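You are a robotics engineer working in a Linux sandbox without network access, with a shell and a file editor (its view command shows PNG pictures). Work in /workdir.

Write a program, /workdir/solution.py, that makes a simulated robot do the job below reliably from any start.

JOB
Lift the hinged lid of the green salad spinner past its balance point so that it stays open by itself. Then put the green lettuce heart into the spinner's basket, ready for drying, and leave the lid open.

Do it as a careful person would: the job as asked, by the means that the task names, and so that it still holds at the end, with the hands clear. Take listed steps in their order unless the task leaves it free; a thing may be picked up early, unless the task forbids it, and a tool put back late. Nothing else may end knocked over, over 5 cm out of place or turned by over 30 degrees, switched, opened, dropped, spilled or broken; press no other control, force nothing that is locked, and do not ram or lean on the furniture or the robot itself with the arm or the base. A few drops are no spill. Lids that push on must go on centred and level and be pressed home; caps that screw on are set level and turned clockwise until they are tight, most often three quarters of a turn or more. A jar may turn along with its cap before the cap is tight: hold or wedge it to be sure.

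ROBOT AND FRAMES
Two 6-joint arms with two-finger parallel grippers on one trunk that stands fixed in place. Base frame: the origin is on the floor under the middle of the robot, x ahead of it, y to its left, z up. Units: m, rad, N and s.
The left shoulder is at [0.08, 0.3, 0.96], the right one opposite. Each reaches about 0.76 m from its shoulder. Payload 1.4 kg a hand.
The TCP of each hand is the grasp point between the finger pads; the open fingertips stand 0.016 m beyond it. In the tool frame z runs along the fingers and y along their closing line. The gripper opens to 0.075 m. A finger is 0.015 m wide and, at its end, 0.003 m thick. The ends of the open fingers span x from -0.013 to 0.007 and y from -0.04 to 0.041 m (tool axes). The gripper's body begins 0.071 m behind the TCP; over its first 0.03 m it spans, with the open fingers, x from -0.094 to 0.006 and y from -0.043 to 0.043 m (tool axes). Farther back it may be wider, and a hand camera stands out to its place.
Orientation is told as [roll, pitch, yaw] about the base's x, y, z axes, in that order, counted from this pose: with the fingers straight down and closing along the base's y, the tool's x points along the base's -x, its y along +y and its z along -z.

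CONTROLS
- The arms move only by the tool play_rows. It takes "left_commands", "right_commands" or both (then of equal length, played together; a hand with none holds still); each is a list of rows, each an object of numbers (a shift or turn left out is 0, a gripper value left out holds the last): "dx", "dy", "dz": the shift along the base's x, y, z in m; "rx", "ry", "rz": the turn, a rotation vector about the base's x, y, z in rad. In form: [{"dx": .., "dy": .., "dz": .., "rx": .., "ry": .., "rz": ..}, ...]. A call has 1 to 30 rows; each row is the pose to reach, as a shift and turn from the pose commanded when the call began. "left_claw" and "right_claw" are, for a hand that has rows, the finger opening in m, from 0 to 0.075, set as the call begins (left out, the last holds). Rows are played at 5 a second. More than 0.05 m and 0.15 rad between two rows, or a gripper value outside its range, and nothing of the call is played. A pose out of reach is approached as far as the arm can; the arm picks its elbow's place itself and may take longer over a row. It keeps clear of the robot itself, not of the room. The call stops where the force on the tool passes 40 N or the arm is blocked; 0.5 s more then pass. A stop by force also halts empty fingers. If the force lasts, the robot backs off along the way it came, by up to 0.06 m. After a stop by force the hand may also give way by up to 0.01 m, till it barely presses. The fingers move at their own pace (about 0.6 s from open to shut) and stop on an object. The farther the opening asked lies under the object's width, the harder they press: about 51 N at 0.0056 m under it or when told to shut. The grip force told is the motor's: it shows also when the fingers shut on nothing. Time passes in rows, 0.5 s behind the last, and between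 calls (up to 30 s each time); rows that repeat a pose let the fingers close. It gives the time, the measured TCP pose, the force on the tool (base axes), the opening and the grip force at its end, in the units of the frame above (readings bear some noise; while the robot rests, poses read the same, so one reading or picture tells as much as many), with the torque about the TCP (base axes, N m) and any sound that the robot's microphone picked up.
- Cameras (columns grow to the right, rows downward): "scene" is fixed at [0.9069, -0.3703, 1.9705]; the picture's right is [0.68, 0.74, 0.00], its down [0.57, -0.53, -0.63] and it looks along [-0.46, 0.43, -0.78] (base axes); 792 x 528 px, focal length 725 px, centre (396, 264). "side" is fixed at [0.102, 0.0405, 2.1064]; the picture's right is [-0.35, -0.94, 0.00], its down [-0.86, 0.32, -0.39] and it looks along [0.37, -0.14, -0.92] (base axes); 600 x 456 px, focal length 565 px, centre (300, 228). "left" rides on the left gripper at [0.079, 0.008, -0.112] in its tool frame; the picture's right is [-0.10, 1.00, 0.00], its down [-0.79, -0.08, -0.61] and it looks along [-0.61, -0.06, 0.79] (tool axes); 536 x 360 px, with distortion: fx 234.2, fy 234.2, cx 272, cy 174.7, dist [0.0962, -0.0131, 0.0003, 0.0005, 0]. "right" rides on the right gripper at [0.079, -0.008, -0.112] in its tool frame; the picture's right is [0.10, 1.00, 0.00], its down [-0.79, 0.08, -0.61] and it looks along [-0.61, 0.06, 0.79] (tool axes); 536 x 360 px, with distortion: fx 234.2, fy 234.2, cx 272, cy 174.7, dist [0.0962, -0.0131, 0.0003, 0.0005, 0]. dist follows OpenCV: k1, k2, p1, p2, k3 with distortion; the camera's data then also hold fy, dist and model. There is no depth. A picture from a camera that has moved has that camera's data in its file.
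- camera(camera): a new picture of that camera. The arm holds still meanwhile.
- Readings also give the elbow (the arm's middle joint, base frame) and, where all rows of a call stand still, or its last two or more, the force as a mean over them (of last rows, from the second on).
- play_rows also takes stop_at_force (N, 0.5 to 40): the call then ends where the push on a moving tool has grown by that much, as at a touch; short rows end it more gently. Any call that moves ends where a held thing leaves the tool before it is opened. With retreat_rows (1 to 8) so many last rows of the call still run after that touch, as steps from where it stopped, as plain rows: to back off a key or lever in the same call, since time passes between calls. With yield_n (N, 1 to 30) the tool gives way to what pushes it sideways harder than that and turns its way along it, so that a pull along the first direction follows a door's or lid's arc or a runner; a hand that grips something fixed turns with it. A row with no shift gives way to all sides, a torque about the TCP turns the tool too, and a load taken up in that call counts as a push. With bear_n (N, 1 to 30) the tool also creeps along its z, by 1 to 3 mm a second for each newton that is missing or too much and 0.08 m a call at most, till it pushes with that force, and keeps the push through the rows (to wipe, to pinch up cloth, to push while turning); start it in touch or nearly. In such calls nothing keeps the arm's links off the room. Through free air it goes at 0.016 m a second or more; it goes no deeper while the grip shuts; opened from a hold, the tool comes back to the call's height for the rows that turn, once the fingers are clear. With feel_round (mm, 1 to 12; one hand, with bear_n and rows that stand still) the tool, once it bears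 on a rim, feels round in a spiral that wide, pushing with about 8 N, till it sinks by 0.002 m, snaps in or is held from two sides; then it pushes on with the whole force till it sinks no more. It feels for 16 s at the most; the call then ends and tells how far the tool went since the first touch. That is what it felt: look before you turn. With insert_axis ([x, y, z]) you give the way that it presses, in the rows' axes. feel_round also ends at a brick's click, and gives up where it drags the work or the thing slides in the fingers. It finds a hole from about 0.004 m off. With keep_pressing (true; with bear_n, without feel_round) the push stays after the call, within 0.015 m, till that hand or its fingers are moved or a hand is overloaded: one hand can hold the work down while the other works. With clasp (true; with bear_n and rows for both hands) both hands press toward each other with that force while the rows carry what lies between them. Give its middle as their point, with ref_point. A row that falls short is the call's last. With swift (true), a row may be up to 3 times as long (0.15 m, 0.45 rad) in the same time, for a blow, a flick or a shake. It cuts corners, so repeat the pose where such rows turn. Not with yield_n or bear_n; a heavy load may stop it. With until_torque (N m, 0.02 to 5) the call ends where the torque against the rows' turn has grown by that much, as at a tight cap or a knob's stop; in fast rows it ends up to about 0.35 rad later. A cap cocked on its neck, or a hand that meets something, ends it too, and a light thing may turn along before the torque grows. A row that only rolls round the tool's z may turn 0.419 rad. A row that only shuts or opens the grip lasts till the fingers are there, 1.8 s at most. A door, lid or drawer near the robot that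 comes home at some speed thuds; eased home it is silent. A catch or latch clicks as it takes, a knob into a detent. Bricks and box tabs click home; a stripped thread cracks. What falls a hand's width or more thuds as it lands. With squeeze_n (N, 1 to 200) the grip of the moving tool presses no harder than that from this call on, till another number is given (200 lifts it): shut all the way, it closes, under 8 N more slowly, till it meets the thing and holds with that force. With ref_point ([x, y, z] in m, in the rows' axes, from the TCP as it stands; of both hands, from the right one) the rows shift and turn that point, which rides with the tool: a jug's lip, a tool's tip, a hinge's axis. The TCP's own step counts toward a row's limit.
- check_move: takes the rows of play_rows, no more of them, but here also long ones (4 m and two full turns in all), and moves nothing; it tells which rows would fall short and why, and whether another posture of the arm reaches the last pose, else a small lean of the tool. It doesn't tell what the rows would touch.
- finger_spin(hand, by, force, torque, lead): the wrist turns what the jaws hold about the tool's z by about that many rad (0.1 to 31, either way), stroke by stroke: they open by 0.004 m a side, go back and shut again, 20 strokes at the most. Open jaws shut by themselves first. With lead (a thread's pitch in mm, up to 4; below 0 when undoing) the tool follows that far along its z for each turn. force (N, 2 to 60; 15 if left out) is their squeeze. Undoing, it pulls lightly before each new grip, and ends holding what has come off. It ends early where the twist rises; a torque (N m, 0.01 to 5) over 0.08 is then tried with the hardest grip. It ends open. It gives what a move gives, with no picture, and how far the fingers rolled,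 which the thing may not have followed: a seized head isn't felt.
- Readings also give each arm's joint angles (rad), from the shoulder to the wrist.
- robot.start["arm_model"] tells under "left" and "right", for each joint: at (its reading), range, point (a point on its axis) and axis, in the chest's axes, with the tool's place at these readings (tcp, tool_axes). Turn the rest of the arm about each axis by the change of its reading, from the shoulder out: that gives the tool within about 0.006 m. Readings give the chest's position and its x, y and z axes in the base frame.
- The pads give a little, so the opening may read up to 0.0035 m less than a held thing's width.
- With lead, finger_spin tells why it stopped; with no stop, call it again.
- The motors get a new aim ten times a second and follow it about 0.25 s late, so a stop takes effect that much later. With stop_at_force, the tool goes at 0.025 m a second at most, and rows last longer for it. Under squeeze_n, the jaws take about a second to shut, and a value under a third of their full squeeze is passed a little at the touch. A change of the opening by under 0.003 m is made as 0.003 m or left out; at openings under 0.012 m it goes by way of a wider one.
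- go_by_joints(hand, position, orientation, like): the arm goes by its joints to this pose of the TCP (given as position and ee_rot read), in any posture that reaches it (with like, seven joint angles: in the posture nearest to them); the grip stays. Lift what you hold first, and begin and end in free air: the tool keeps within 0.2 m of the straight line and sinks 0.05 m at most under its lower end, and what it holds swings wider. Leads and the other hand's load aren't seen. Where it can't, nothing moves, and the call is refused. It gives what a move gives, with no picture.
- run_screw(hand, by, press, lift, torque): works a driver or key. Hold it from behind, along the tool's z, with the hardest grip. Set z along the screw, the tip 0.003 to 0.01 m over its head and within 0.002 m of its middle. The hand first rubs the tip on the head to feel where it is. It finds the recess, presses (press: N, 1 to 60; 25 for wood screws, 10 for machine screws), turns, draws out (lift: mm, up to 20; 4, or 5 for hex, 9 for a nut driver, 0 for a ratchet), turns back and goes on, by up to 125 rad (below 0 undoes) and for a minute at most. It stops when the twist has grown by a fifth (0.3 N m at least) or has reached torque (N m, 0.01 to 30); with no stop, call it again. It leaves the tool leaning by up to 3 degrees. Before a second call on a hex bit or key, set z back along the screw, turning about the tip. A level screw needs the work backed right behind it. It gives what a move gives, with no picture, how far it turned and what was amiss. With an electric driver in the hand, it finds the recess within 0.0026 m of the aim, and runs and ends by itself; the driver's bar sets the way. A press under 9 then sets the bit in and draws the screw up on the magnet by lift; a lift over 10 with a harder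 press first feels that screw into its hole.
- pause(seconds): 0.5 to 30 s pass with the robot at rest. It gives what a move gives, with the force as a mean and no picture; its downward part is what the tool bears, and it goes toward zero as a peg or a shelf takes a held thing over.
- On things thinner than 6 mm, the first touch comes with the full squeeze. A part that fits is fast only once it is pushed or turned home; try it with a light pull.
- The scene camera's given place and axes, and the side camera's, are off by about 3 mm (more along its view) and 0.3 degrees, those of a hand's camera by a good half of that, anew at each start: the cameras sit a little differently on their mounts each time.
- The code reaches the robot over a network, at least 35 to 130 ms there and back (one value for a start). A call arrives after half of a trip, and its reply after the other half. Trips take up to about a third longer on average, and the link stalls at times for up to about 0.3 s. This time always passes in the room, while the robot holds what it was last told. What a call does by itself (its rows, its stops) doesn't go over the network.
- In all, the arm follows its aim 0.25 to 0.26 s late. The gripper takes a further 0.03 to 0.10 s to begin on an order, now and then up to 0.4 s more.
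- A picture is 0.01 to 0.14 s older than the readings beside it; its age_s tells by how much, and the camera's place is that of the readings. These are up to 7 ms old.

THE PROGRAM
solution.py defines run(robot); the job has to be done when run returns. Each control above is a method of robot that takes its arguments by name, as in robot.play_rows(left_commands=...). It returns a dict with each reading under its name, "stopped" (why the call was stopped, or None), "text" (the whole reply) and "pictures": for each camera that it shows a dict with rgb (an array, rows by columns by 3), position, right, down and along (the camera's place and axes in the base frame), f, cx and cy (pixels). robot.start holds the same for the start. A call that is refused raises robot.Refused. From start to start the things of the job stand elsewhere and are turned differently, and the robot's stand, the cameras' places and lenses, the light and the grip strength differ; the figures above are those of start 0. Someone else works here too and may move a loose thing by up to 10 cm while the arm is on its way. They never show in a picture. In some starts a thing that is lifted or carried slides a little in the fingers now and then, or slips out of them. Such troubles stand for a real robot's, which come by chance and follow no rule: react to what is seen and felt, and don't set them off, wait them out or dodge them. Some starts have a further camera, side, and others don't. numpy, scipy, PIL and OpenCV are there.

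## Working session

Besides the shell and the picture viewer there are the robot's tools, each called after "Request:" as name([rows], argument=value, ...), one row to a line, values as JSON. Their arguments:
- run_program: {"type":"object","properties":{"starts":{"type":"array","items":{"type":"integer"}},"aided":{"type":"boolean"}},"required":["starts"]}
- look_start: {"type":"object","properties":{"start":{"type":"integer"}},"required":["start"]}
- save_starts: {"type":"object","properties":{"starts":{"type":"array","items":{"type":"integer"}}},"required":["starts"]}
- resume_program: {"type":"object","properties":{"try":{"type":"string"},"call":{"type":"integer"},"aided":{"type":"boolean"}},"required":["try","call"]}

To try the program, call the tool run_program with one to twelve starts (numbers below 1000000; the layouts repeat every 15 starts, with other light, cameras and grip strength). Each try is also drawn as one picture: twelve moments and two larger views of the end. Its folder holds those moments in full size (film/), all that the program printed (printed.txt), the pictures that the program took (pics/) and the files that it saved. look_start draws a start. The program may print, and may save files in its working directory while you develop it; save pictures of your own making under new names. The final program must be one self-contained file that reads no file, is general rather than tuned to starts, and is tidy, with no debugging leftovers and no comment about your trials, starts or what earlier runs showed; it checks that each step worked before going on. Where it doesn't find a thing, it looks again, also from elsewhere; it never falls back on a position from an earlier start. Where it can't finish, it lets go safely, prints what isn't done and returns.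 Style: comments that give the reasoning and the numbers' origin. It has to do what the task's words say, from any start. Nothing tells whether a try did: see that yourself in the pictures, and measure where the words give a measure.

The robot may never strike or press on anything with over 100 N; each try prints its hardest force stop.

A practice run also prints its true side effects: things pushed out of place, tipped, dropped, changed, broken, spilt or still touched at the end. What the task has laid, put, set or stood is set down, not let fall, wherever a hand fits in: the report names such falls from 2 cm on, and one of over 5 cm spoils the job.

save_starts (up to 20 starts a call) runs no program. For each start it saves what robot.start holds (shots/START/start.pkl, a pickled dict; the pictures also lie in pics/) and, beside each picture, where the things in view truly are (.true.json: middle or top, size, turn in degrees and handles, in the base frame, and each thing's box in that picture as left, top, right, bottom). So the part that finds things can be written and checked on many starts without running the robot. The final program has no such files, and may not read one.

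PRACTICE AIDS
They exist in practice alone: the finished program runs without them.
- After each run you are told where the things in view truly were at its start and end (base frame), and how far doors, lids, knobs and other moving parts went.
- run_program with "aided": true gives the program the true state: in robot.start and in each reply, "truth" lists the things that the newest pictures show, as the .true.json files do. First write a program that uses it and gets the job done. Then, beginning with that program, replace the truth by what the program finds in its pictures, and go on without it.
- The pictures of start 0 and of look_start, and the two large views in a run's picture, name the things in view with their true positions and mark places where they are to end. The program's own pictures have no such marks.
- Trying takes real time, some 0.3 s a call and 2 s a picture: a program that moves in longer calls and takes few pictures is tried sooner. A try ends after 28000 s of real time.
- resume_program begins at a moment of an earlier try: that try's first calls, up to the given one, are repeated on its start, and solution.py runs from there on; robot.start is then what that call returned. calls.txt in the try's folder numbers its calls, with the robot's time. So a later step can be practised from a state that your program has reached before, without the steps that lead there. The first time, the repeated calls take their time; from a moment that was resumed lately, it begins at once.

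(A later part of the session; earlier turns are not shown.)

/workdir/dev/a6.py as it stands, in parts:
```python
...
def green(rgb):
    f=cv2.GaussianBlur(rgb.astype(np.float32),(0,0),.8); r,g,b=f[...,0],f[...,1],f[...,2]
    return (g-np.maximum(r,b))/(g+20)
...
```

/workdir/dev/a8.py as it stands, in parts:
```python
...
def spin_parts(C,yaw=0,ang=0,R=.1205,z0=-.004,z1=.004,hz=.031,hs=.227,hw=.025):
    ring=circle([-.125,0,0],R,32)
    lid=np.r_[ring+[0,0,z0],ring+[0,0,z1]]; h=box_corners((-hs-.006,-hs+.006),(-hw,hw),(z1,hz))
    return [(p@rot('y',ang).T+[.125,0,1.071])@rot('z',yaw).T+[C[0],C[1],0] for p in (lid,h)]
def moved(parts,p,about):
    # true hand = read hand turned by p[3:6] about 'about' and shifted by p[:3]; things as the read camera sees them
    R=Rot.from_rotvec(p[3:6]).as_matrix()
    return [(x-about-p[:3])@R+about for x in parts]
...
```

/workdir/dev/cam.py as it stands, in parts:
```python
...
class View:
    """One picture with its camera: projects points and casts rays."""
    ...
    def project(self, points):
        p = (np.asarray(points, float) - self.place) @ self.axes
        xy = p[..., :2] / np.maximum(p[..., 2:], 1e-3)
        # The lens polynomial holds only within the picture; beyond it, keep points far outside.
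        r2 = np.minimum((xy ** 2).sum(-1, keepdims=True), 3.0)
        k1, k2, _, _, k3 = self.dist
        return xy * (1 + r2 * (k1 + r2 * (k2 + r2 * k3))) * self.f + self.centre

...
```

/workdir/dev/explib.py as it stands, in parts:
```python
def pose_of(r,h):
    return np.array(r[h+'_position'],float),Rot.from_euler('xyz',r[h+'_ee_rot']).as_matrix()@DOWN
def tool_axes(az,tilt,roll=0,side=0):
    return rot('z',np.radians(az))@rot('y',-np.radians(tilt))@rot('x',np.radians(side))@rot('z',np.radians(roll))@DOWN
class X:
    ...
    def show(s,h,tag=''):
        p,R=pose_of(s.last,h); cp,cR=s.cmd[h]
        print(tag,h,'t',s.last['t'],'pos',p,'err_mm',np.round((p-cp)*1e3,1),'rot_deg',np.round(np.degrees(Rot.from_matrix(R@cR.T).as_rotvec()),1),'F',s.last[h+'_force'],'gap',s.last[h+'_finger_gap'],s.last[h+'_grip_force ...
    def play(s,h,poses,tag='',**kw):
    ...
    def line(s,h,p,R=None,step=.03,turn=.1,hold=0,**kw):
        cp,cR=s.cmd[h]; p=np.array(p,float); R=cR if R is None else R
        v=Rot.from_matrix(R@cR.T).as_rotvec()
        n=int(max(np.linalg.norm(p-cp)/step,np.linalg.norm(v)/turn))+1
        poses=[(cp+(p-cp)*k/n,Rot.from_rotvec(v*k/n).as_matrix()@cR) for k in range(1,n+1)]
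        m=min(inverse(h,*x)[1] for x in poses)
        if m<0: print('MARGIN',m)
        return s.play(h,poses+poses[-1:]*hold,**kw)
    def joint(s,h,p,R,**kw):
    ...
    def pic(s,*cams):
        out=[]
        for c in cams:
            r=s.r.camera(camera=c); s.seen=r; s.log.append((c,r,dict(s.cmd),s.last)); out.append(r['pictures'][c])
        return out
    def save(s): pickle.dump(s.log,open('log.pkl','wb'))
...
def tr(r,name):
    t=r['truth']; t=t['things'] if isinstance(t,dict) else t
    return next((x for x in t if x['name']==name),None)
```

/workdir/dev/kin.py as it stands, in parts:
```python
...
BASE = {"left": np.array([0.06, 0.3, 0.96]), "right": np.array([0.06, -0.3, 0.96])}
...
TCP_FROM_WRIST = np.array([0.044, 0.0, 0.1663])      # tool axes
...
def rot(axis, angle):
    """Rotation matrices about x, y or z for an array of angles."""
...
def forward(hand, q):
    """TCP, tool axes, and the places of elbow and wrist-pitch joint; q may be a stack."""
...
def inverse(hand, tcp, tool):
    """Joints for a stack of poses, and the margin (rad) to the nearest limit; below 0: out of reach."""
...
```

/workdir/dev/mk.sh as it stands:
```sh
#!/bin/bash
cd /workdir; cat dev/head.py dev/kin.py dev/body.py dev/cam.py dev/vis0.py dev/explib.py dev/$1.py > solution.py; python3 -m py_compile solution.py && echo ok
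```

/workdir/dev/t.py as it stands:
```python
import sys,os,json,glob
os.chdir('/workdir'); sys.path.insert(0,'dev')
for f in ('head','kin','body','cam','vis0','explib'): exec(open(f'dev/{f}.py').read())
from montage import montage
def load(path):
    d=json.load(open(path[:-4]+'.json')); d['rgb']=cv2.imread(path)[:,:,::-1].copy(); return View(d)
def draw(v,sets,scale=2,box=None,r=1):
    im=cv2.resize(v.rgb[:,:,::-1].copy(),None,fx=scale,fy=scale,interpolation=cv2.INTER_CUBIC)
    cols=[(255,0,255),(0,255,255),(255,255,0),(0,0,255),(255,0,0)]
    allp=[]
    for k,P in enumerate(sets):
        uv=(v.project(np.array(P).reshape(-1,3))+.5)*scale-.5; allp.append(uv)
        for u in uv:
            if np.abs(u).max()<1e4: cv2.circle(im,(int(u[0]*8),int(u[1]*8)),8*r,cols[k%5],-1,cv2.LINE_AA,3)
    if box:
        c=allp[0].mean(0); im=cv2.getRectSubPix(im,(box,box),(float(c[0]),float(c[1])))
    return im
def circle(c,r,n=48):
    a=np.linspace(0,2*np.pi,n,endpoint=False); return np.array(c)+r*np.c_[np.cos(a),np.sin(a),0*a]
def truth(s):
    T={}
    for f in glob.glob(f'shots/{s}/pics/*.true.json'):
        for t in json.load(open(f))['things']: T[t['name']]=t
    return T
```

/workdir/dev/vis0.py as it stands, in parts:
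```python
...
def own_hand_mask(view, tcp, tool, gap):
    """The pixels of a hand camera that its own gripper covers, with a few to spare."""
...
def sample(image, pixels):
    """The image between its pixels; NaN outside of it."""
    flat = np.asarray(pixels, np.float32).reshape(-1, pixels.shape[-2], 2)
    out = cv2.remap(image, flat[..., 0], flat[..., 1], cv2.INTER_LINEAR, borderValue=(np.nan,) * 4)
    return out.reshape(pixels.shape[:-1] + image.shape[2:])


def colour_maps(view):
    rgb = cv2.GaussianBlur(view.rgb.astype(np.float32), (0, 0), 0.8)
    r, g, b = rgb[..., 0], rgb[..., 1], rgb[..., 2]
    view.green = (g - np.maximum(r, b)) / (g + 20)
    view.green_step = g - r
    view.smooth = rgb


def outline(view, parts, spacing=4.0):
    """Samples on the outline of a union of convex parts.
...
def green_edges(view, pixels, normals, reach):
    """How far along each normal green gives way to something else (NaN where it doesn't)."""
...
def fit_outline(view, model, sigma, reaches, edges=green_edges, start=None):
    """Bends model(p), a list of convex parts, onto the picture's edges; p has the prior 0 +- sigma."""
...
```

View /workdir/view/a.png

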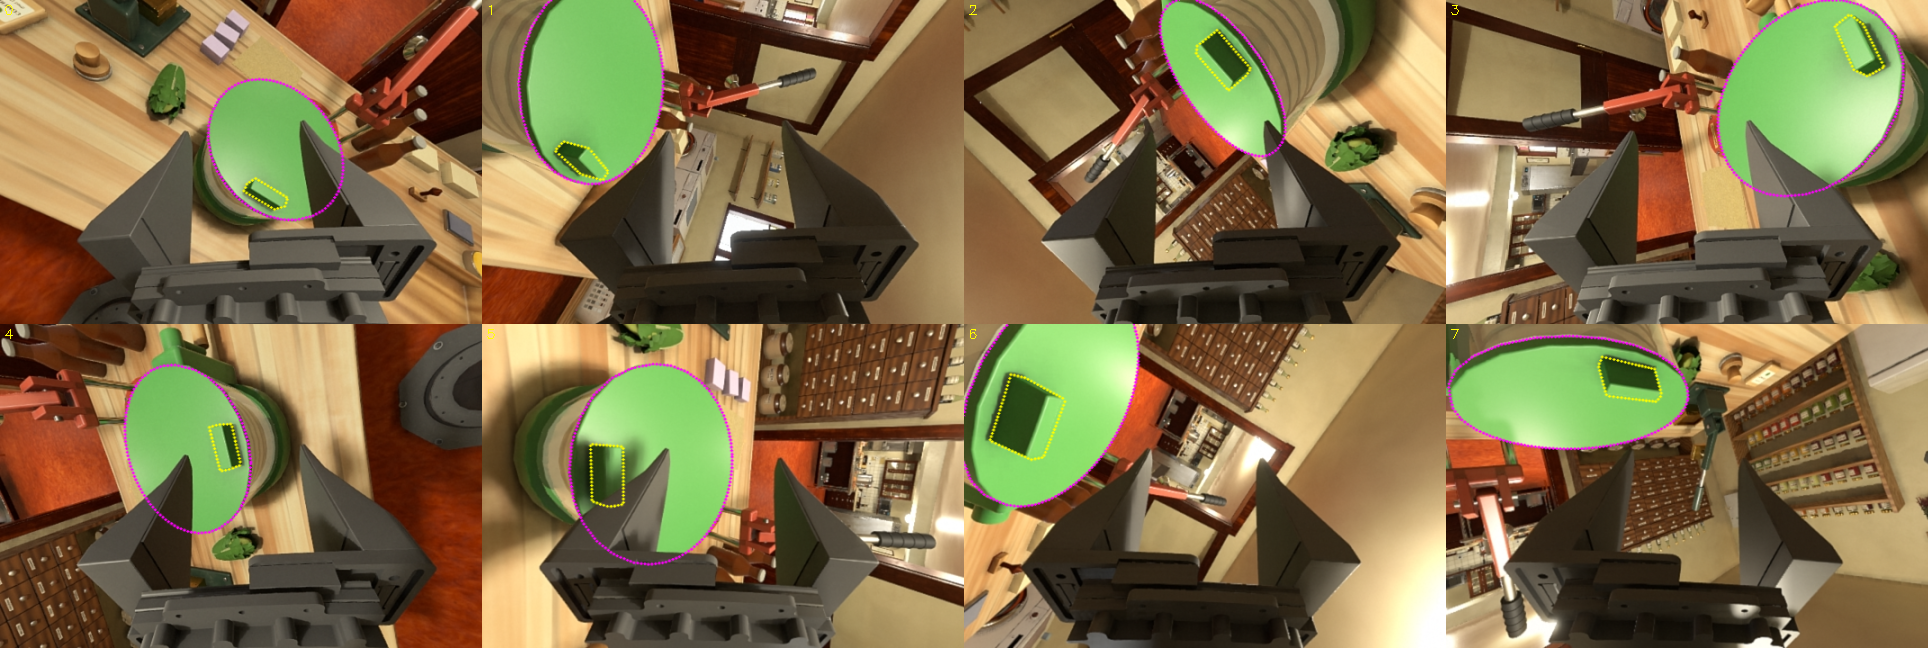

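```bash
cd /workdir; cat > dev/a9.py <<'E'
exec(open('dev/a8.py').read().split("if __name__")[0])
from scipy.optimize import least_squares
def bright(view,px,nr,reach):
    st=np.arange(-reach-1,reach+1.1,.5); L=sample(view.smooth,px[:,None]+nr[:,None]*st[:,None]); d=np.nan_to_num(np.linalg.norm(L[:,4:]-L[:,:-4],axis=-1))
    k=(d*np.exp(-.5*(st[2:-2]/reach)**2)).argmax(1); return np.where(d.max(1)>25,st[2:-2][k],np.nan)
obs=[]
for i,s in enumerate((1,3,5)):
    for c,r,cmd,last in pickle.load(open(f'runs/005_start{s}/log.pkl','rb')):
        v=View(r['pictures'][c]); tcp,R=pose_of(last,c); colour_maps(v); v.green[own_hand_mask(v,tcp,R,.075)]=np.nan
        P=spin_parts((.55,0))
        p,fr,n=fit_outline(v,lambda p:moved(P,p,tcp),[.01]*3+[.06]*3,(40,30,20,12,8,5,3,3))
        M=moved(P,p,tcp); mix,nr=outline(v,M); px=v.project(mix@np.concatenate(M)); off=green_edges(v,px,nr,3); k=~np.isnan(off)
        m2=lambda y:moved(spin_parts((.55,0),y[0],hs=.227+y[1],hz=.031+y[2],hw=.025+y[3])[1:],p,tcp)
        y,f2,n2=fit_outline(v,m2,[.1,.003,.003,.001],(12,8,5,3,3),bright)
        mx,n2=outline(v,m2(y),2); p2=v.project(mx@m2(y)[0]); o2=bright(v,p2,n2,3); k2=~np.isnan(o2)&~np.isnan(sample(v.green,p2[None])[0])
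        mx=np.c_[np.zeros((len(mx),64)),mx]
        obs.append(dict(g=2*i+(c=='right'),h=c,v=v,tcp=tcp,R=R,q=inverse(c,tcp,R)[0],mix=np.r_[mix[k],mx[k2]],n=np.r_[nr[k],n2[k2]],px=np.r_[(px+nr*off[:,None])[k],(p2+n2*o2[:,None])[k2]]))
def torques(h,q):
    tcp,R,el,pj=forward(h,q); com=tcp+R@[-.044,0,-.11]; W=tcp-R@TCP_FROM_WRIST
    n=rot('z',q[0])[:,1]; a5=(rot('z',q[0])@rot('y',q[1]+q[2]+q[3]-np.pi))[:,0]; sh=BASE[h]+rot('z',q[0])[:,0]*.02
    ms=[(1.2,(sh+el)/2),(1.0,(el+pj)/2),(.45,pj),(.4,W),(.7,com)]
    T=lambda o,a,k:sum(np.cross(c-o,[0,0,-9.8*m])@a for m,c in ms[k:])
    return np.array([0,T(sh,n,0),T(el,n,1),T(pj,n,3),T(W,a5,4),0])
for o in obs: o['T']=torques(o['h'],o['q'])
def resid(x,each=False):
    P=np.concatenate(spin_parts((.55,0),R=.1205+x[0],z0=-.004+x[1],z1=.004+x[2],hz=.031+x[3],hs=.227+x[4],hw=.025+x[5])); out=[]
    for o in obs:
        y=x[18+18*o['g']:][:18]
        t,R,_,_=forward(o['h'],o['q']+y[:6]+x[6:12]*o['T']+x[12:18]*np.tanh(o['T']*5))
        Rb=Rot.from_rotvec(y[15:18]).as_matrix(); t=Rb@(t-BASE[o['h']])+BASE[o['h']]+y[12:15]; R=Rb@R
        L=((o['mix']@P-t)@R-y[6:9]-[.079,0,-.112])@Rot.from_rotvec(y[9:12]).as_matrix()+[.079,0,-.112]
        out.append(((o['v'].project(L@o['R'].T+o['tcp'])-o['px'])*o['n']).sum(1))
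    return out if each else np.concatenate(out)
for name,gr,base in (('offsets',1e-6,1e-6),('+gravity',.01,1e-6),('+base',.01,1)):
    sig=np.r_[[.002,.001,.001,.003,.003,.003],[gr]*12,np.tile([.05]*6+[.0015]*3+[.003]*3+[.005*base]*3+[.01*base]*3,6)]
    f=least_squares(lambda z:np.r_[resid(z*sig),z*3],np.zeros(len(sig)),loss='soft_l1',max_nfev=12); x=f.x*sig
    r=resid(x,1); print(name,'median px',np.median(np.abs(np.concatenate(r))).round(2),'worst pics',np.sort([np.median(np.abs(a)) for a in r])[-4:].round(1),'dims mm',(x[:6]*1e3).round(1),'grav',np.degrees(x[6:18]).round(2))
    for g in range(6): y=x[18+18*g:][:18]; print('   ',np.degrees(y[:6]).round(1),(y[6:9]*1e3).round(1),np.degrees(y[9:12]).round(2),(y[12:15]*1e3).round(1),np.degrees(y[15:]).round(1))
E
time python3 dev/a9.py
```

```text
offsets median px 1.02 worst pics [2.6 2.9 3.  3.7] dims mm [-0.2 -0.1 -2.7 -3.9  0.5 -0.4] grav [ 0. -0.  0.  0.  0.  0. -0. -0.  0. -0.  0. -0.]
    [-0.3  1.  -0.5  2.4  2.2  1.2] [-6.5  0.   6.1] [ 0.08  0.24 -0.  ] [ 0. -0.  0.] [0. 0. 0.]
    [ 0.3 -0.1  0.2 -0.5  0.4  0.5] [ 0.2  0.7 -0.6] [-0.27 -0.1  -0.01] [-0. -0. -0.] [ 0. -0.  0.]
    [ 0.1  0.5  0.1  0.1 -1.  -3.2] [ 0.   1.3 -2. ] [ 0.3   0.26 -0.01] [ 0. -0. -0.] [ 0. -0. -0.]
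    [ 0.7 -1.   0.6 -2.9  1.3 -0.2] [ 3.8  0.6 -8.3] [ 0.24 -0.1  -0.01] [-0. -0.  0.] [ 0. -0. -0.]
    [ 0.3  0.7  0.1  1.5 -0.  -2.6] [-3.2 -0.2  3.2] [0.11 0.39 0.01] [ 0. -0. -0.] [0. 0. 0.]
    [ 0.5  0.1 -0.4 -0.9  0.5 -0.1] [ 3.7 -0.7 -2.3] [ 0.09 -0.56  0.01] [-0. -0.  0.] [-0. -0. -0.]
+gravity median px 0.95 worst pics [2.5 3.2 3.2 4.3] dims mm [-0.9  2.6  0.3 -1.1 -0.1 -0.5] grav [-0.    0.01  0.06  1.2  -3.11 -0.   -0.    0.   -0.18  1.53  1.18 -0.  ]
    [-0.3  0.8 -1.2  0.4  2.3  1.3] [-7.  -1.7  9.8] [-0.22  0.08  0.01] [ 0. -0. -0.] [-0.  0. -0.]
    [ 0.3 -0.3 -0.6 -2.4  0.4  0.6] [-1.   0.7  2.2] [-0.26  0.03 -0.01] [-0. -0. -0.] [ 0. -0.  0.]
    [ 0.1  0.2 -0.6 -1.9 -1.  -3.1] [-0.3 -0.   1.7] [0.06 0.08 0.  ] [ 0.  0. -0.] [ 0.  0. -0.]
    [ 0.8 -1.1 -0.4 -4.7  1.2 -0.1] [ 2.9  0.6 -5.4] [ 0.27 -0.05 -0.01] [-0. -0.  0.] [ 0. -0.  0.]
    [ 0.3  0.4 -0.5 -0.5 -0.1 -2.4] [-4.  -1.5  7.1] [-0.16  0.24  0.02] [ 0. -0. -0.] [-0. -0.  0.]
    [ 0.6 -0.1 -1.2 -2.9  0.5  0.1] [ 1.8 -0.8  0. ] [ 0.1  -0.3   0.01] [-0. -0. -0.] [-0. -0. -0.]
+base median px 0.71 worst pics [2.1 3.1 3.4 3.8] dims mm [-0.2  1.1 -0.9 -1.9  0.9 -0.5] grav [-0.    0.03  0.04  0.38  0.03  0.    0.   -0.03 -0.05 -0.05  0.25 -0.  ]
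    [-0.4  0.  -1.   3.6  2.4  1.2] [-3.6 -0.   2.6] [-0.01 -0.19 -0.  ] [ 9.1 -3.8  1.1] [ 0.3  0.3 -0. ]
    [ 0.1 -0.3 -0.2 -0.9  0.6  0.2] [-0.3  1.4  0.7] [-0.13  0.02 -0.04] [-2.5 -1.7 -0.1] [-0.3 -0.1  0. ]
    [ 0.5  0.2  0.   0.1 -1.2 -3. ] [ 1.  -0.1 -0.7] [0.06 0.08 0.01] [-0.  -1.7  1.9] [ 0.3 -0.4  0. ]
    [-0.1 -0.8  0.4 -4.5  1.5 -0.6] [ 1.8 -0.7 -1.7] [0.06 0.07 0.02] [-13.4  -1.8  -1.4] [ 0.  -0.3 -0. ]
    [ 0.3 -0.  -0.1  2.5 -0.2 -2.6] [-0.8 -0.1  0.7] [ 0.   -0.03  0.01] [ 8.1 -3.8  1.7] [ 0.4 -0.2  0. ]
    [ 0.   0.1 -0.6 -2.1  0.8 -0.4] [ 0.4 -0.7  0.4] [0.06 0.04 0.02] [-7.5 -2.6 -1.2] [-0.5 -0.5  0. ]
real	0m41.351s
user	0m48.211s
sys	0m0.527s
```

```bash
cd /workdir; python3 - <<'E'
s=open('dev/a9.py').read().split("for name,gr,base")[0]
s+='''
for name,gr,base in (('+base',.003,6),):
    sig=np.r_[[.002,.001,.001,.003,.003,.003],[gr]*12,np.tile([.05]*6+[.001]*3+[.003]*3+[.005*base]*3+[1e-5]*3,6)]
    z=np.zeros(len(sig))
    for it in range(10):
        r=resid(z*sig); J=np.stack([(resid((z+.01*e)*sig)-r)*100 for e in np.eye(len(z))],1)
        dz=np.zeros(len(z))
        for k in range(5):
            w=1/(1+((r+J@dz)/max(1,8-2*it))**2)/9; dz=-np.linalg.solve(J.T*w@J+np.eye(len(z)),J.T@(w*r)+z)
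        z+=dz
    x=z*sig
    r=resid(x,1); print(name,'median px',np.median(np.abs(np.concatenate(r))).round(2),'worst pics',np.sort([np.median(np.abs(a)) for a in r])[-4:].round(1),'dims mm',(x[:6]*1e3).round(1),'grav',np.degrees(x[6:18]).round(2))
    for g in range(6):
        y=x[18+18*g:][:18]; h=list(BASE)[g%2]; q=np.array([0,.08,1.525,1.53,0,0]) if h=='left' else np.array([-.632,.02,1.58,1.53,0,.63])
        print('   ',np.degrees(y[:6]).round(1),(y[6:9]*1e3).round(1),(y[12:15]*1e3).round(1),'offset effect at start',((forward(h,q+y[:6])[0]-forward(h,q)[0])*1e3).round(1))
'''
open('dev/a9b.py','w').write(s)
E
time python3 dev/a9b.py
```

```text
+base median px 0.64 worst pics [1.8 3.1 4.  4.9] dims mm [ 0.4  1.2 -1.  -1.8  1.1 -0.3] grav [ 0.    0.02  0.09  0.37  0.05  0.    0.    0.01 -0.01 -0.01  0.23  0.  ]
    [-0.9  0.3 -1.5  3.6  2.3  1.2] [-3.3 -0.1  3.1] [10.6 -0.2 -1.7] offset effect at start [-9.8  2.3  6.9]
    [ 0.   0.2 -0.3 -1.4  0.6  0.2] [-0.1  1.1  1.3] [-6.6 -2.4  3.5] offset effect at start [ 6.9 -3.  -0.4]
    [ 0.5  0.6 -0.4 -0.2 -1.  -3.3] [ 1.   1.  -0.7] [-3.9 -1.8  4.7] offset effect at start [ 2.9  1.7 -0.9]
    [-1.   0.3 -0.3 -5.2  1.5 -0.6] [ 2.  -1.1 -1.1] [-25.7   0.6   7.3] offset effect at start [ 18.5 -13.1  -2.7]
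    [ 0.2  0.1 -0.7  2.6 -0.  -2.7] [-0.3  0.2  0.5] [ 7.6 -3.7 -0.1] offset effect at start [-8.3  2.7  4.1]
    [-0.2  0.4 -0.7 -2.7  0.6 -0.3] [ 0.6 -0.9  1.5] [-13.9  -1.6   3. ] offset effect at start [12.  -7.2 -0.5]
real	0m12.938s
user	0m14.090s
sys	0m0.348s
```

```bash
cd /workdir
python3 - <<'E'
s=open('/workdir/dev/explib.py').read()
s=s.replace("        print(tag,h,'t'","        if tag: print(tag,h,'t'")
s+='''
def settle(x,h,p,R,n=2):
    x.line(h,p,R,step=.015)
    for i in range(n):
        e=np.array(p)-pose_of(x.last,h)[0]
        if np.linalg.norm(e)<.0015: break
        x.line(h,x.cmd[h][0]+e)
'''
open('/workdir/dev/explib.py','w').write(s)
E
cat > dev/e4.py <<'E'
def run(robot):
    x=X(robot); h='left'
    L=tr(robot.start,'lettuce heart'); c=np.array(L['centre']); yaw=L['yaw']; u=rot('z',np.radians(yaw))[:,0]
    R=tool_axes(yaw,20)
    x.joint(h,c+[-.03,0,.11],tool_axes(yaw,25)); x.pic(h)
    for s in (-.05,-.035,-.02,0,.015,.03,.045):
        p=c+s*u
        x.line(h,p+[0,0,.06],R); x.pic(h)
        settle(x,h,p,R); x.pic(h)
        r=x.line(h,x.cmd[h][0],hold=10,left_claw=0.0,squeeze_n=4); x.pic(h)
        print(s,'gap',r['left_finger_gap'],r['left_grip_force'],(pose_of(r,h)[0]-p).round(4),tr(x.seen,'lettuce heart')['centre'],tr(x.seen,'lettuce heart')['yaw'])
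        x.line(h,x.cmd[h][0],hold=2,left_claw=0.075)
        x.line(h,p+[0,0,.06],R)
        x.pic('scene'); L=tr(x.seen,'lettuce heart'); c=np.array(L['centre'])
    for s,F in ((-.02,6),(-.02,10),(0,15)):
        p=c+s*u
        x.line(h,p+[0,0,.06],R); settle(x,h,p,R)
        r=x.line(h,x.cmd[h][0],hold=10,left_claw=0.0,squeeze_n=F)
        x.line(h,x.cmd[h][0]+[0,0,.03],R,step=.01,tag='lift'); x.pic(h); print(F,{k:v for k,v in tr(x.seen,'lettuce heart').items() if k!='box'})
        x.line(h,x.cmd[h][0]-[0,0,.03],R,step=.01)
        x.line(h,x.cmd[h][0],hold=2,left_claw=0.075)
        x.line(h,p+[0,0,.06],R)
        x.pic('scene'); L=tr(x.seen,'lettuce heart'); c=np.array(L['centre'])
    x.save()
E
dev/mk.sh e4
```

```text
ok
```

Request:
run_program(starts=[3], aided=true)

```text
start 3: the program ran to its end; ended at 105 s after 103 calls; force stops 0; side effects: none; picture: runs/006_start3/film.png
truly, at the start (base frame, m): salad spinner lid middle [0.545, 0.0, 1.072], turned to -0.0 degrees (shut 0.0, open 100.0); lettuce heart middle [0.463, 0.287, 0.931], turned 23.0 degrees; felt waxing pad middle [0.46, 0.515, 0.925], turned 97.0 degrees; market tray middle [0.5, -0.5, 0.93], turned 90.0 degrees; comfrey packet middle [0.58, 0.52, 0.909], turned 86.0 degrees; spinner basket middle [0.55, 0.0, 0.986], turned to 0.0 degrees (shut 0.0, open 360.0); salad spinner middle [0.55, -0.015, 0.983], turned -90.0 degrees; salad spinner crank middle [0.55, -0.195, 0.977], turned to 0.0 degrees (shut 0.0, open 360.0)
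truly, at the end (base frame, m): salad spinner lid middle [0.545, 0.0, 1.072], turned to -0.0 degrees (shut 0.0, open 100.0); lettuce heart middle [0.47, 0.289, 0.93], turned -151.0 degrees; felt waxing pad middle [0.46, 0.515, 0.925], turned 97.0 degrees; comfrey packet middle [0.58, 0.52, 0.909], turned 86.0 degrees; market tray middle [0.5, -0.5, 0.93], turned 90.0 degrees; spinner basket middle [0.55, 0.0, 0.986], turned to 0.0 degrees (shut 0.0, open 360.0); salad spinner middle [0.55, -0.015, 0.983], turned -90.0 degrees; rough soap blank middle [0.81, 0.22, 0.915], turned 85.0 degrees; soap press lever middle [0.801, 0.4, 1.113], turned to -0.0 degrees (shut 0.0, open 53.0); rough soap blank middle [0.88, 0.22, 0.915], turned 97.0 degrees; salad spinner crank middle [0.55, -0.195, 0.977], turned to 0.0 degrees (shut 0.0, open 360.0)
truly, parts that move: salad spinner lid turns from 0 (shut) to 100 (open) degrees: -0 at the start, -0 to -0 on the way, -0 at the end; spinner basket turns from 0 (shut) to 360 (open) degrees: 0 at the start, 0 to 0 on the way, 0 at the end; salad spinner crank turns from 0 (shut) to 360 (open) degrees: 0 at the start, 0 to 0 on the way, 0 at the end; soap press lever turns from 0 (shut) to 53 (open) degrees: -0 at the start, -0 to -0 on the way, -0 at the end
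-0.05 gap 0.0519 3.5 [ 0.0001 -0.0006 -0.0013] [0.463, 0.287, 0.931] 23.0
-0.035 gap 0.0565 7.6 [-0.0008 -0.0006 -0.0032] [0.464, 0.287, 0.931] 23.0
-0.02 gap 0.0607 8.4 [ 0.      0.0005 -0.0015] [0.464, 0.287, 0.931] 22.0
0 gap 0.0668 3.9 [-0.0008 -0.0001 -0.0013] [0.464, 0.287, 0.931] 22.0
0.015 gap 0.0714 2.8 [ 0.0003  0.0004 -0.0008] [0.464, 0.287, 0.931] 22.0
0.03 gap 0.0725 2.6 [ 0.0003 -0.0003 -0.0011] [0.463, 0.287, 0.931] 23.0
0.045 gap 0.0 44.2 [0.0002 0.     0.0051] [0.473, 0.272, 0.93] -126.0
lift left t 78.9 pos [0.4502 0.265  0.9483] err_mm [-4.2 -0.6 -8.2] rot_deg [-0.   1.4 -0.1] F [-2.4, -0.2, -4.3] gap 0.0672 8.3 stop None
6 {'name': 'lettuce heart', 'centre': [0.472, 0.279, 0.948], 'size': [0.141, 0.076, 0.062], 'yaw': -147.0, 'tilt': 131, 'foot_top_z': [0.888, 1.008]}
lift left t 89.3 pos [0.4507 0.2713 0.9519] err_mm [-4.9  0.1 -8.1] rot_deg [ 0.   1.4 -0. ] F [-2.5, 0.8, -6.0] gap 0.067 8.8 stop None
10 {'name': 'lettuce heart', 'centre': [0.471, 0.284, 0.95], 'size': [0.141, 0.076, 0.062], 'yaw': -150.0, 'tilt': 131, 'foot_top_z': [0.89, 1.01]}
lift left t 100.5 pos [0.4678 0.2845 0.9471] err_mm [-3.5  0.  -5.6] rot_deg [-0.1  0.8  0.2] F [-2.9, -0.8, -4.0] gap 0.0638 12.8 stop None
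15 {'name': 'lettuce heart', 'centre': [0.468, 0.289, 0.95], 'size': [0.141, 0.076, 0.062], 'yaw': -151.0, 'tilt': 132, 'foot_top_z': [0.89, 1.011]}
```

```bash
cd /workdir && ls -la . dev runs && cat dev/head.py dev/kin.py dev/body.py dev/cam.py
```

```text
.:
total 56
drwxr-xr-x  9 agent agent  4096 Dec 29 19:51 .
drwxr-xr-x 22 root  root   4096 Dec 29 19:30 ..
drwxr-xr-x  2 agent agent  4096 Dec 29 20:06 __pycache__
drwxr-xr-x  2 agent agent  4096 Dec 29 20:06 dev
drwxr-xr-x  2 agent agent  4096 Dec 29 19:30 pics
drwxr-xr-x  9 agent agent  4096 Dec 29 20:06 runs
drwxr-xr-x 22 agent agent  4096 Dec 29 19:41 shots
-rw-r--r--  1 agent agent 15923 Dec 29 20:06 solution.py
drwxr-xr-x  3 agent agent  4096 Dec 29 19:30 start0
drwxr-xr-x  2 agent agent  4096 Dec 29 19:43 view

dev:
total 144
drwxr-xr-x 2 agent agent  4096 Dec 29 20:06 .
drwxr-xr-x 9 agent agent  4096 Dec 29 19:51 ..
-rw-r--r-- 1 agent agent   911 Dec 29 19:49 a1.py
-rw-r--r-- 1 agent agent   916 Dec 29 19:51 a2.py
-rw-r--r-- 1 agent agent   714 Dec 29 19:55 a3.py
-rw-r--r-- 1 agent agent  1675 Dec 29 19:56 a4.py
-rw-r--r-- 1 agent agent  1265 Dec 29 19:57 a5.py
-rw-r--r-- 1 agent agent   771 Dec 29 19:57 a6.py
-rw-r--r-- 1 agent agent  2129 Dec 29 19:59 a7.py
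-rw-r--r-- 1 agent agent  2485 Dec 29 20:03 a8.py
-rw-r--r-- 1 agent agent  3225 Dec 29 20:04 a9.py
-rw-r--r-- 1 agent agent  3548 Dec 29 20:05 a9b.py
-rw-r--r-- 1 agent agent  1680 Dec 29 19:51 body.py
-rw-r--r-- 1 agent agent 24626 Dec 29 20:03 cal.pkl
-rw-r--r-- 1 agent agent  1827 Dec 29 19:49 cam.py
-rw-r--r-- 1 agent agent   779 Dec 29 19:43 crop.py
-rw-r--r-- 1 agent agent   711 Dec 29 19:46 e1.py
-rw-r--r-- 1 agent agent  1901 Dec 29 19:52 e2.py
-rw-r--r-- 1 agent agent  1570 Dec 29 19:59 e3.py
-rw-r--r-- 1 agent agent  1325 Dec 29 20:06 e4.py
-rw-r--r-- 1 agent agent  2879 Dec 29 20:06 explib.py
-rw-r--r-- 1 agent agent   145 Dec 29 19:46 head.py
-rw-r--r-- 1 agent agent   860 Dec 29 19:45 k0.py
-rw-r--r-- 1 agent agent   804 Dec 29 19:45 k1.py
-rw-r--r-- 1 agent agent  3022 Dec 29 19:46 kin.py
-rwxr-xr-x 1 agent agent   171 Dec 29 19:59 mk.sh
-rw-r--r-- 1 agent agent   815 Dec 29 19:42 montage.py
-rw-r--r-- 1 agent agent  1144 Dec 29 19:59 t.py
-rw-r--r-- 1 agent agent  5045 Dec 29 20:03 vis0.py

runs:
total 36
drwxr-xr-x 9 agent agent 4096 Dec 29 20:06 .
drwxr-xr-x 9 agent agent 4096 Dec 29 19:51 ..
drwxr-xr-x 3 agent agent 4096 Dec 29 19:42 002_start1
drwxr-xr-x 4 agent agent 4096 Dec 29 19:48 003_start5
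drwxr-xr-x 4 agent agent 4096 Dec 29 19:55 004_start5
drwxr-xr-x 4 agent agent 4096 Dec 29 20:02 005_start1
drwxr-xr-x 4 agent agent 4096 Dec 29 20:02 005_start3
drwxr-xr-x 4 agent agent 4096 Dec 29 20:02 005_start5
drwxr-xr-x 4 agent agent 4096 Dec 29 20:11 006_start3
import numpy as np, cv2, pickle
from scipy.spatial.transform import Rotation as Rot
np.set_printoptions(precision=4,suppress=True,linewidth=200)
# ---------------------------------------------------------------- arm geometry
# Link lengths as robot.start["arm_model"] gives them with every joint square.
BASE = {"left": np.array([0.06, 0.3, 0.96]), "right": np.array([0.06, -0.3, 0.96])}
SHOULDER_OUT, UPPER, WRIST_LINK = 0.02, 0.264, 0.074
FORE, FORE_BEND = np.hypot(0.245, 0.06), np.arctan2(0.06, 0.245)
TCP_FROM_WRIST = np.array([0.044, 0.0, 0.1663])      # tool axes
# Joints as used here: turn, shoulder, elbow, wrist pitch, wrist yaw (0 = straight), roll.
Q_LOW = np.array([-2.5, -1.536, 0.035, -1.536, -1.536, -2.059])
Q_HIGH = np.array([2.5, 2.059, 3.054, 1.536, 1.536, 2.059])
DOWN = np.diag([-1.0, 1.0, -1.0])                    # tool axes at roll = pitch = yaw = 0


def rot(axis, angle):
    """Rotation matrices about x, y or z for an array of angles."""
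    angle = np.asarray(angle, float)
    i, j = {"x": (1, 2), "y": (2, 0), "z": (0, 1)}[axis]
    m = np.zeros(angle.shape + (3, 3))
    m[..., 3 - i - j, 3 - i - j] = 1
    m[..., i, i] = m[..., j, j] = np.cos(angle)
    m[..., j, i] = np.sin(angle)
    m[..., i, j] = -np.sin(angle)
    return m


def apply(m, v):
    return np.einsum("...ij,...j->...i", m, v)


def forward(hand, q):
    """TCP, tool axes, and the places of elbow and wrist-pitch joint; q may be a stack."""
    q = np.asarray(q, float)
    turn = rot("z", q[..., 0])
    upper = turn @ rot("y", q[..., 1])
    fore = upper @ rot("y", q[..., 2] - np.pi / 2)
    link = fore @ rot("y", q[..., 3] - np.pi / 2)
    tool = link @ rot("x", q[..., 4]) @ rot("z", q[..., 5]) @ DOWN
    elbow = BASE[hand] + turn[..., 0] * SHOULDER_OUT + upper[..., 2] * UPPER
    pitch_joint = elbow + apply(fore, np.array([0.245, 0.0, 0.06]))
    tcp = pitch_joint - link[..., 2] * WRIST_LINK + apply(tool, TCP_FROM_WRIST)
    return tcp, tool, elbow, pitch_joint


def inverse(hand, tcp, tool):
    """Joints for a stack of poses, and the margin (rad) to the nearest limit; below 0: out of reach."""
    wrist = tcp - apply(tool, TCP_FROM_WRIST) - BASE[hand]
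    turn = np.arctan2(wrist[..., 1], wrist[..., 0])
    local = rot("z", -turn) @ tool @ DOWN            # = Ry(pitch) Rx(yaw) Rz(roll)
    pitch = np.arctan2(local[..., 0, 2], local[..., 2, 2])
    yaw = -np.arcsin(np.clip(local[..., 1, 2], -1, 1))
    roll = np.arctan2(local[..., 1, 0], local[..., 1, 1])
    out = np.hypot(wrist[..., 0], wrist[..., 1]) - SHOULDER_OUT + WRIST_LINK * np.sin(pitch)
    up = wrist[..., 2] + WRIST_LINK * np.cos(pitch)
    cos_bend = (out ** 2 + up ** 2 - UPPER ** 2 - FORE ** 2) / (2 * UPPER * FORE)
    bend = np.arccos(np.clip(cos_bend, -1, 1))
    shoulder = np.arctan2(out, up) - np.arctan2(FORE * np.sin(bend), UPPER + FORE * np.cos(bend))
    elbow = bend + FORE_BEND
    wrist_pitch = (pitch - shoulder - elbow + 2 * np.pi) % (2 * np.pi) - np.pi
    q = np.stack([turn, shoulder, elbow, wrist_pitch, yaw, roll], -1)
    margin = np.minimum(np.minimum(q - Q_LOW, Q_HIGH - q).min(-1), np.where(cos_bend < 1, bend, 1 - cos_bend))
    return q, margin
def hand_spheres(hand, gap):
    """The gripper as spheres in tool axes (x, y, z, radius), measured in pictures of it."""
    finger = [(0.005, 0.0015, 0.014, 0.002), (-0.009, 0.0015, 0.014, 0.002), (0.002, 0.004, -0.01, 0.005),
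              (-0.018, 0.004, -0.01, 0.005), (-0.002, 0.008, -0.033, 0.008), (-0.033, 0.008, -0.033, 0.008),
              (-0.004, 0.012, -0.056, 0.011), (-0.045, 0.012, -0.056, 0.011), (-0.084, 0.012, -0.056, 0.011)]
    out = [(x, side * (gap / 2 + y), z, r) for x, y, z, r in finger for side in (-1, 1)]
    out += [(x, y, -0.072, 0.014) for x in (-0.008, -0.045, -0.08) for y in (-0.036, 0, 0.036)]
    out += [(-0.078, 0, -0.095, 0.02)] + [(-0.044, 0, z, 0.03) for z in (-0.10, -0.135, -0.17)]
    lens = 0.008 if hand == "left" else -0.008
    out += [(x, lens, -0.116, 0.007) for x in (0, 0.015, 0.03, 0.045, 0.06)] + [(0.083, lens, -0.117, 0.017)]
    return np.array(out)


def arm_spheres(hand, q, gap):
    """Centres (..., n, 3) and radii (n) of the spheres that cover gripper, wrist and arm."""
    tcp, tool, elbow, pitch_joint = forward(hand, q)
    grip = hand_spheres(hand, gap)
    centres = [tcp[..., None, :] + np.einsum("...ij,nj->...ni", tool, grip[:, :3])]
    wrist = tcp - apply(tool, TCP_FROM_WRIST)
    link = rot("z", q[..., 0]) @ rot("y", q[..., 1] + q[..., 2] + q[..., 3] - np.pi)
    centres.append((wrist + 0.06 * link[..., 0])[..., None, :])          # the wrist's yaw motor
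    for a, b in ((pitch_joint, elbow), (elbow, BASE[hand])):
        centres.append(a[..., None, :] + (b - a)[..., None, :] * np.arange(0, 1, 0.25)[:, None])
    return np.concatenate(centres, -2), np.r_[grip[:, 3], 0.042, np.full(8, 0.048)]
# ---------------------------------------------------------------- cameras
class View:
    """One picture with its camera: projects points and casts rays."""

    def __init__(self, picture):
        self.rgb = np.asarray(picture["rgb"])
        self.place = np.array(picture["position"], float)
        axes = np.array([picture["right"], picture["down"], picture["along"]], float).T
        self.axes = Rot.from_matrix(axes).as_matrix()
        self.f = np.array([picture["f"], picture.get("fy", picture["f"])], float)
        # The centre is given from the picture's corner; arrays count from the first pixel's middle.
        self.centre = np.array([picture["cx"], picture["cy"]], float) - 0.5
        dist = picture.get("dist")
        self.dist = np.zeros(5) if dist is None else np.array(dist, float)

    def project(self, points):
        p = (np.asarray(points, float) - self.place) @ self.axes
        xy = p[..., :2] / np.maximum(p[..., 2:], 1e-3)
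        # The lens polynomial holds only within the picture; beyond it, keep points far outside.
        r2 = np.minimum((xy ** 2).sum(-1, keepdims=True), 3.0)
        k1, k2, _, _, k3 = self.dist
        return xy * (1 + r2 * (k1 + r2 * (k2 + r2 * k3))) * self.f + self.centre

    def rays(self, pixels):
        seen = (np.asarray(pixels, float) - self.centre) / self.f
        k1, k2, _, _, k3 = self.dist
        xy = seen
        for _ in range(8):
            r2 = (xy ** 2).sum(-1, keepdims=True)
            xy = seen / (1 + r2 * (k1 + r2 * (k2 + r2 * k3)))
        return np.concatenate([xy, np.ones_like(xy[..., :1])], -1) @ self.axes.T

    def on_level(self, pixels, z):
        """Where the rays through these pixels meet the level z."""
        d = self.rays(pixels)
        return self.place + d * ((z - self.place[2]) / np.minimum(d[..., 2:], -1e-6))
```

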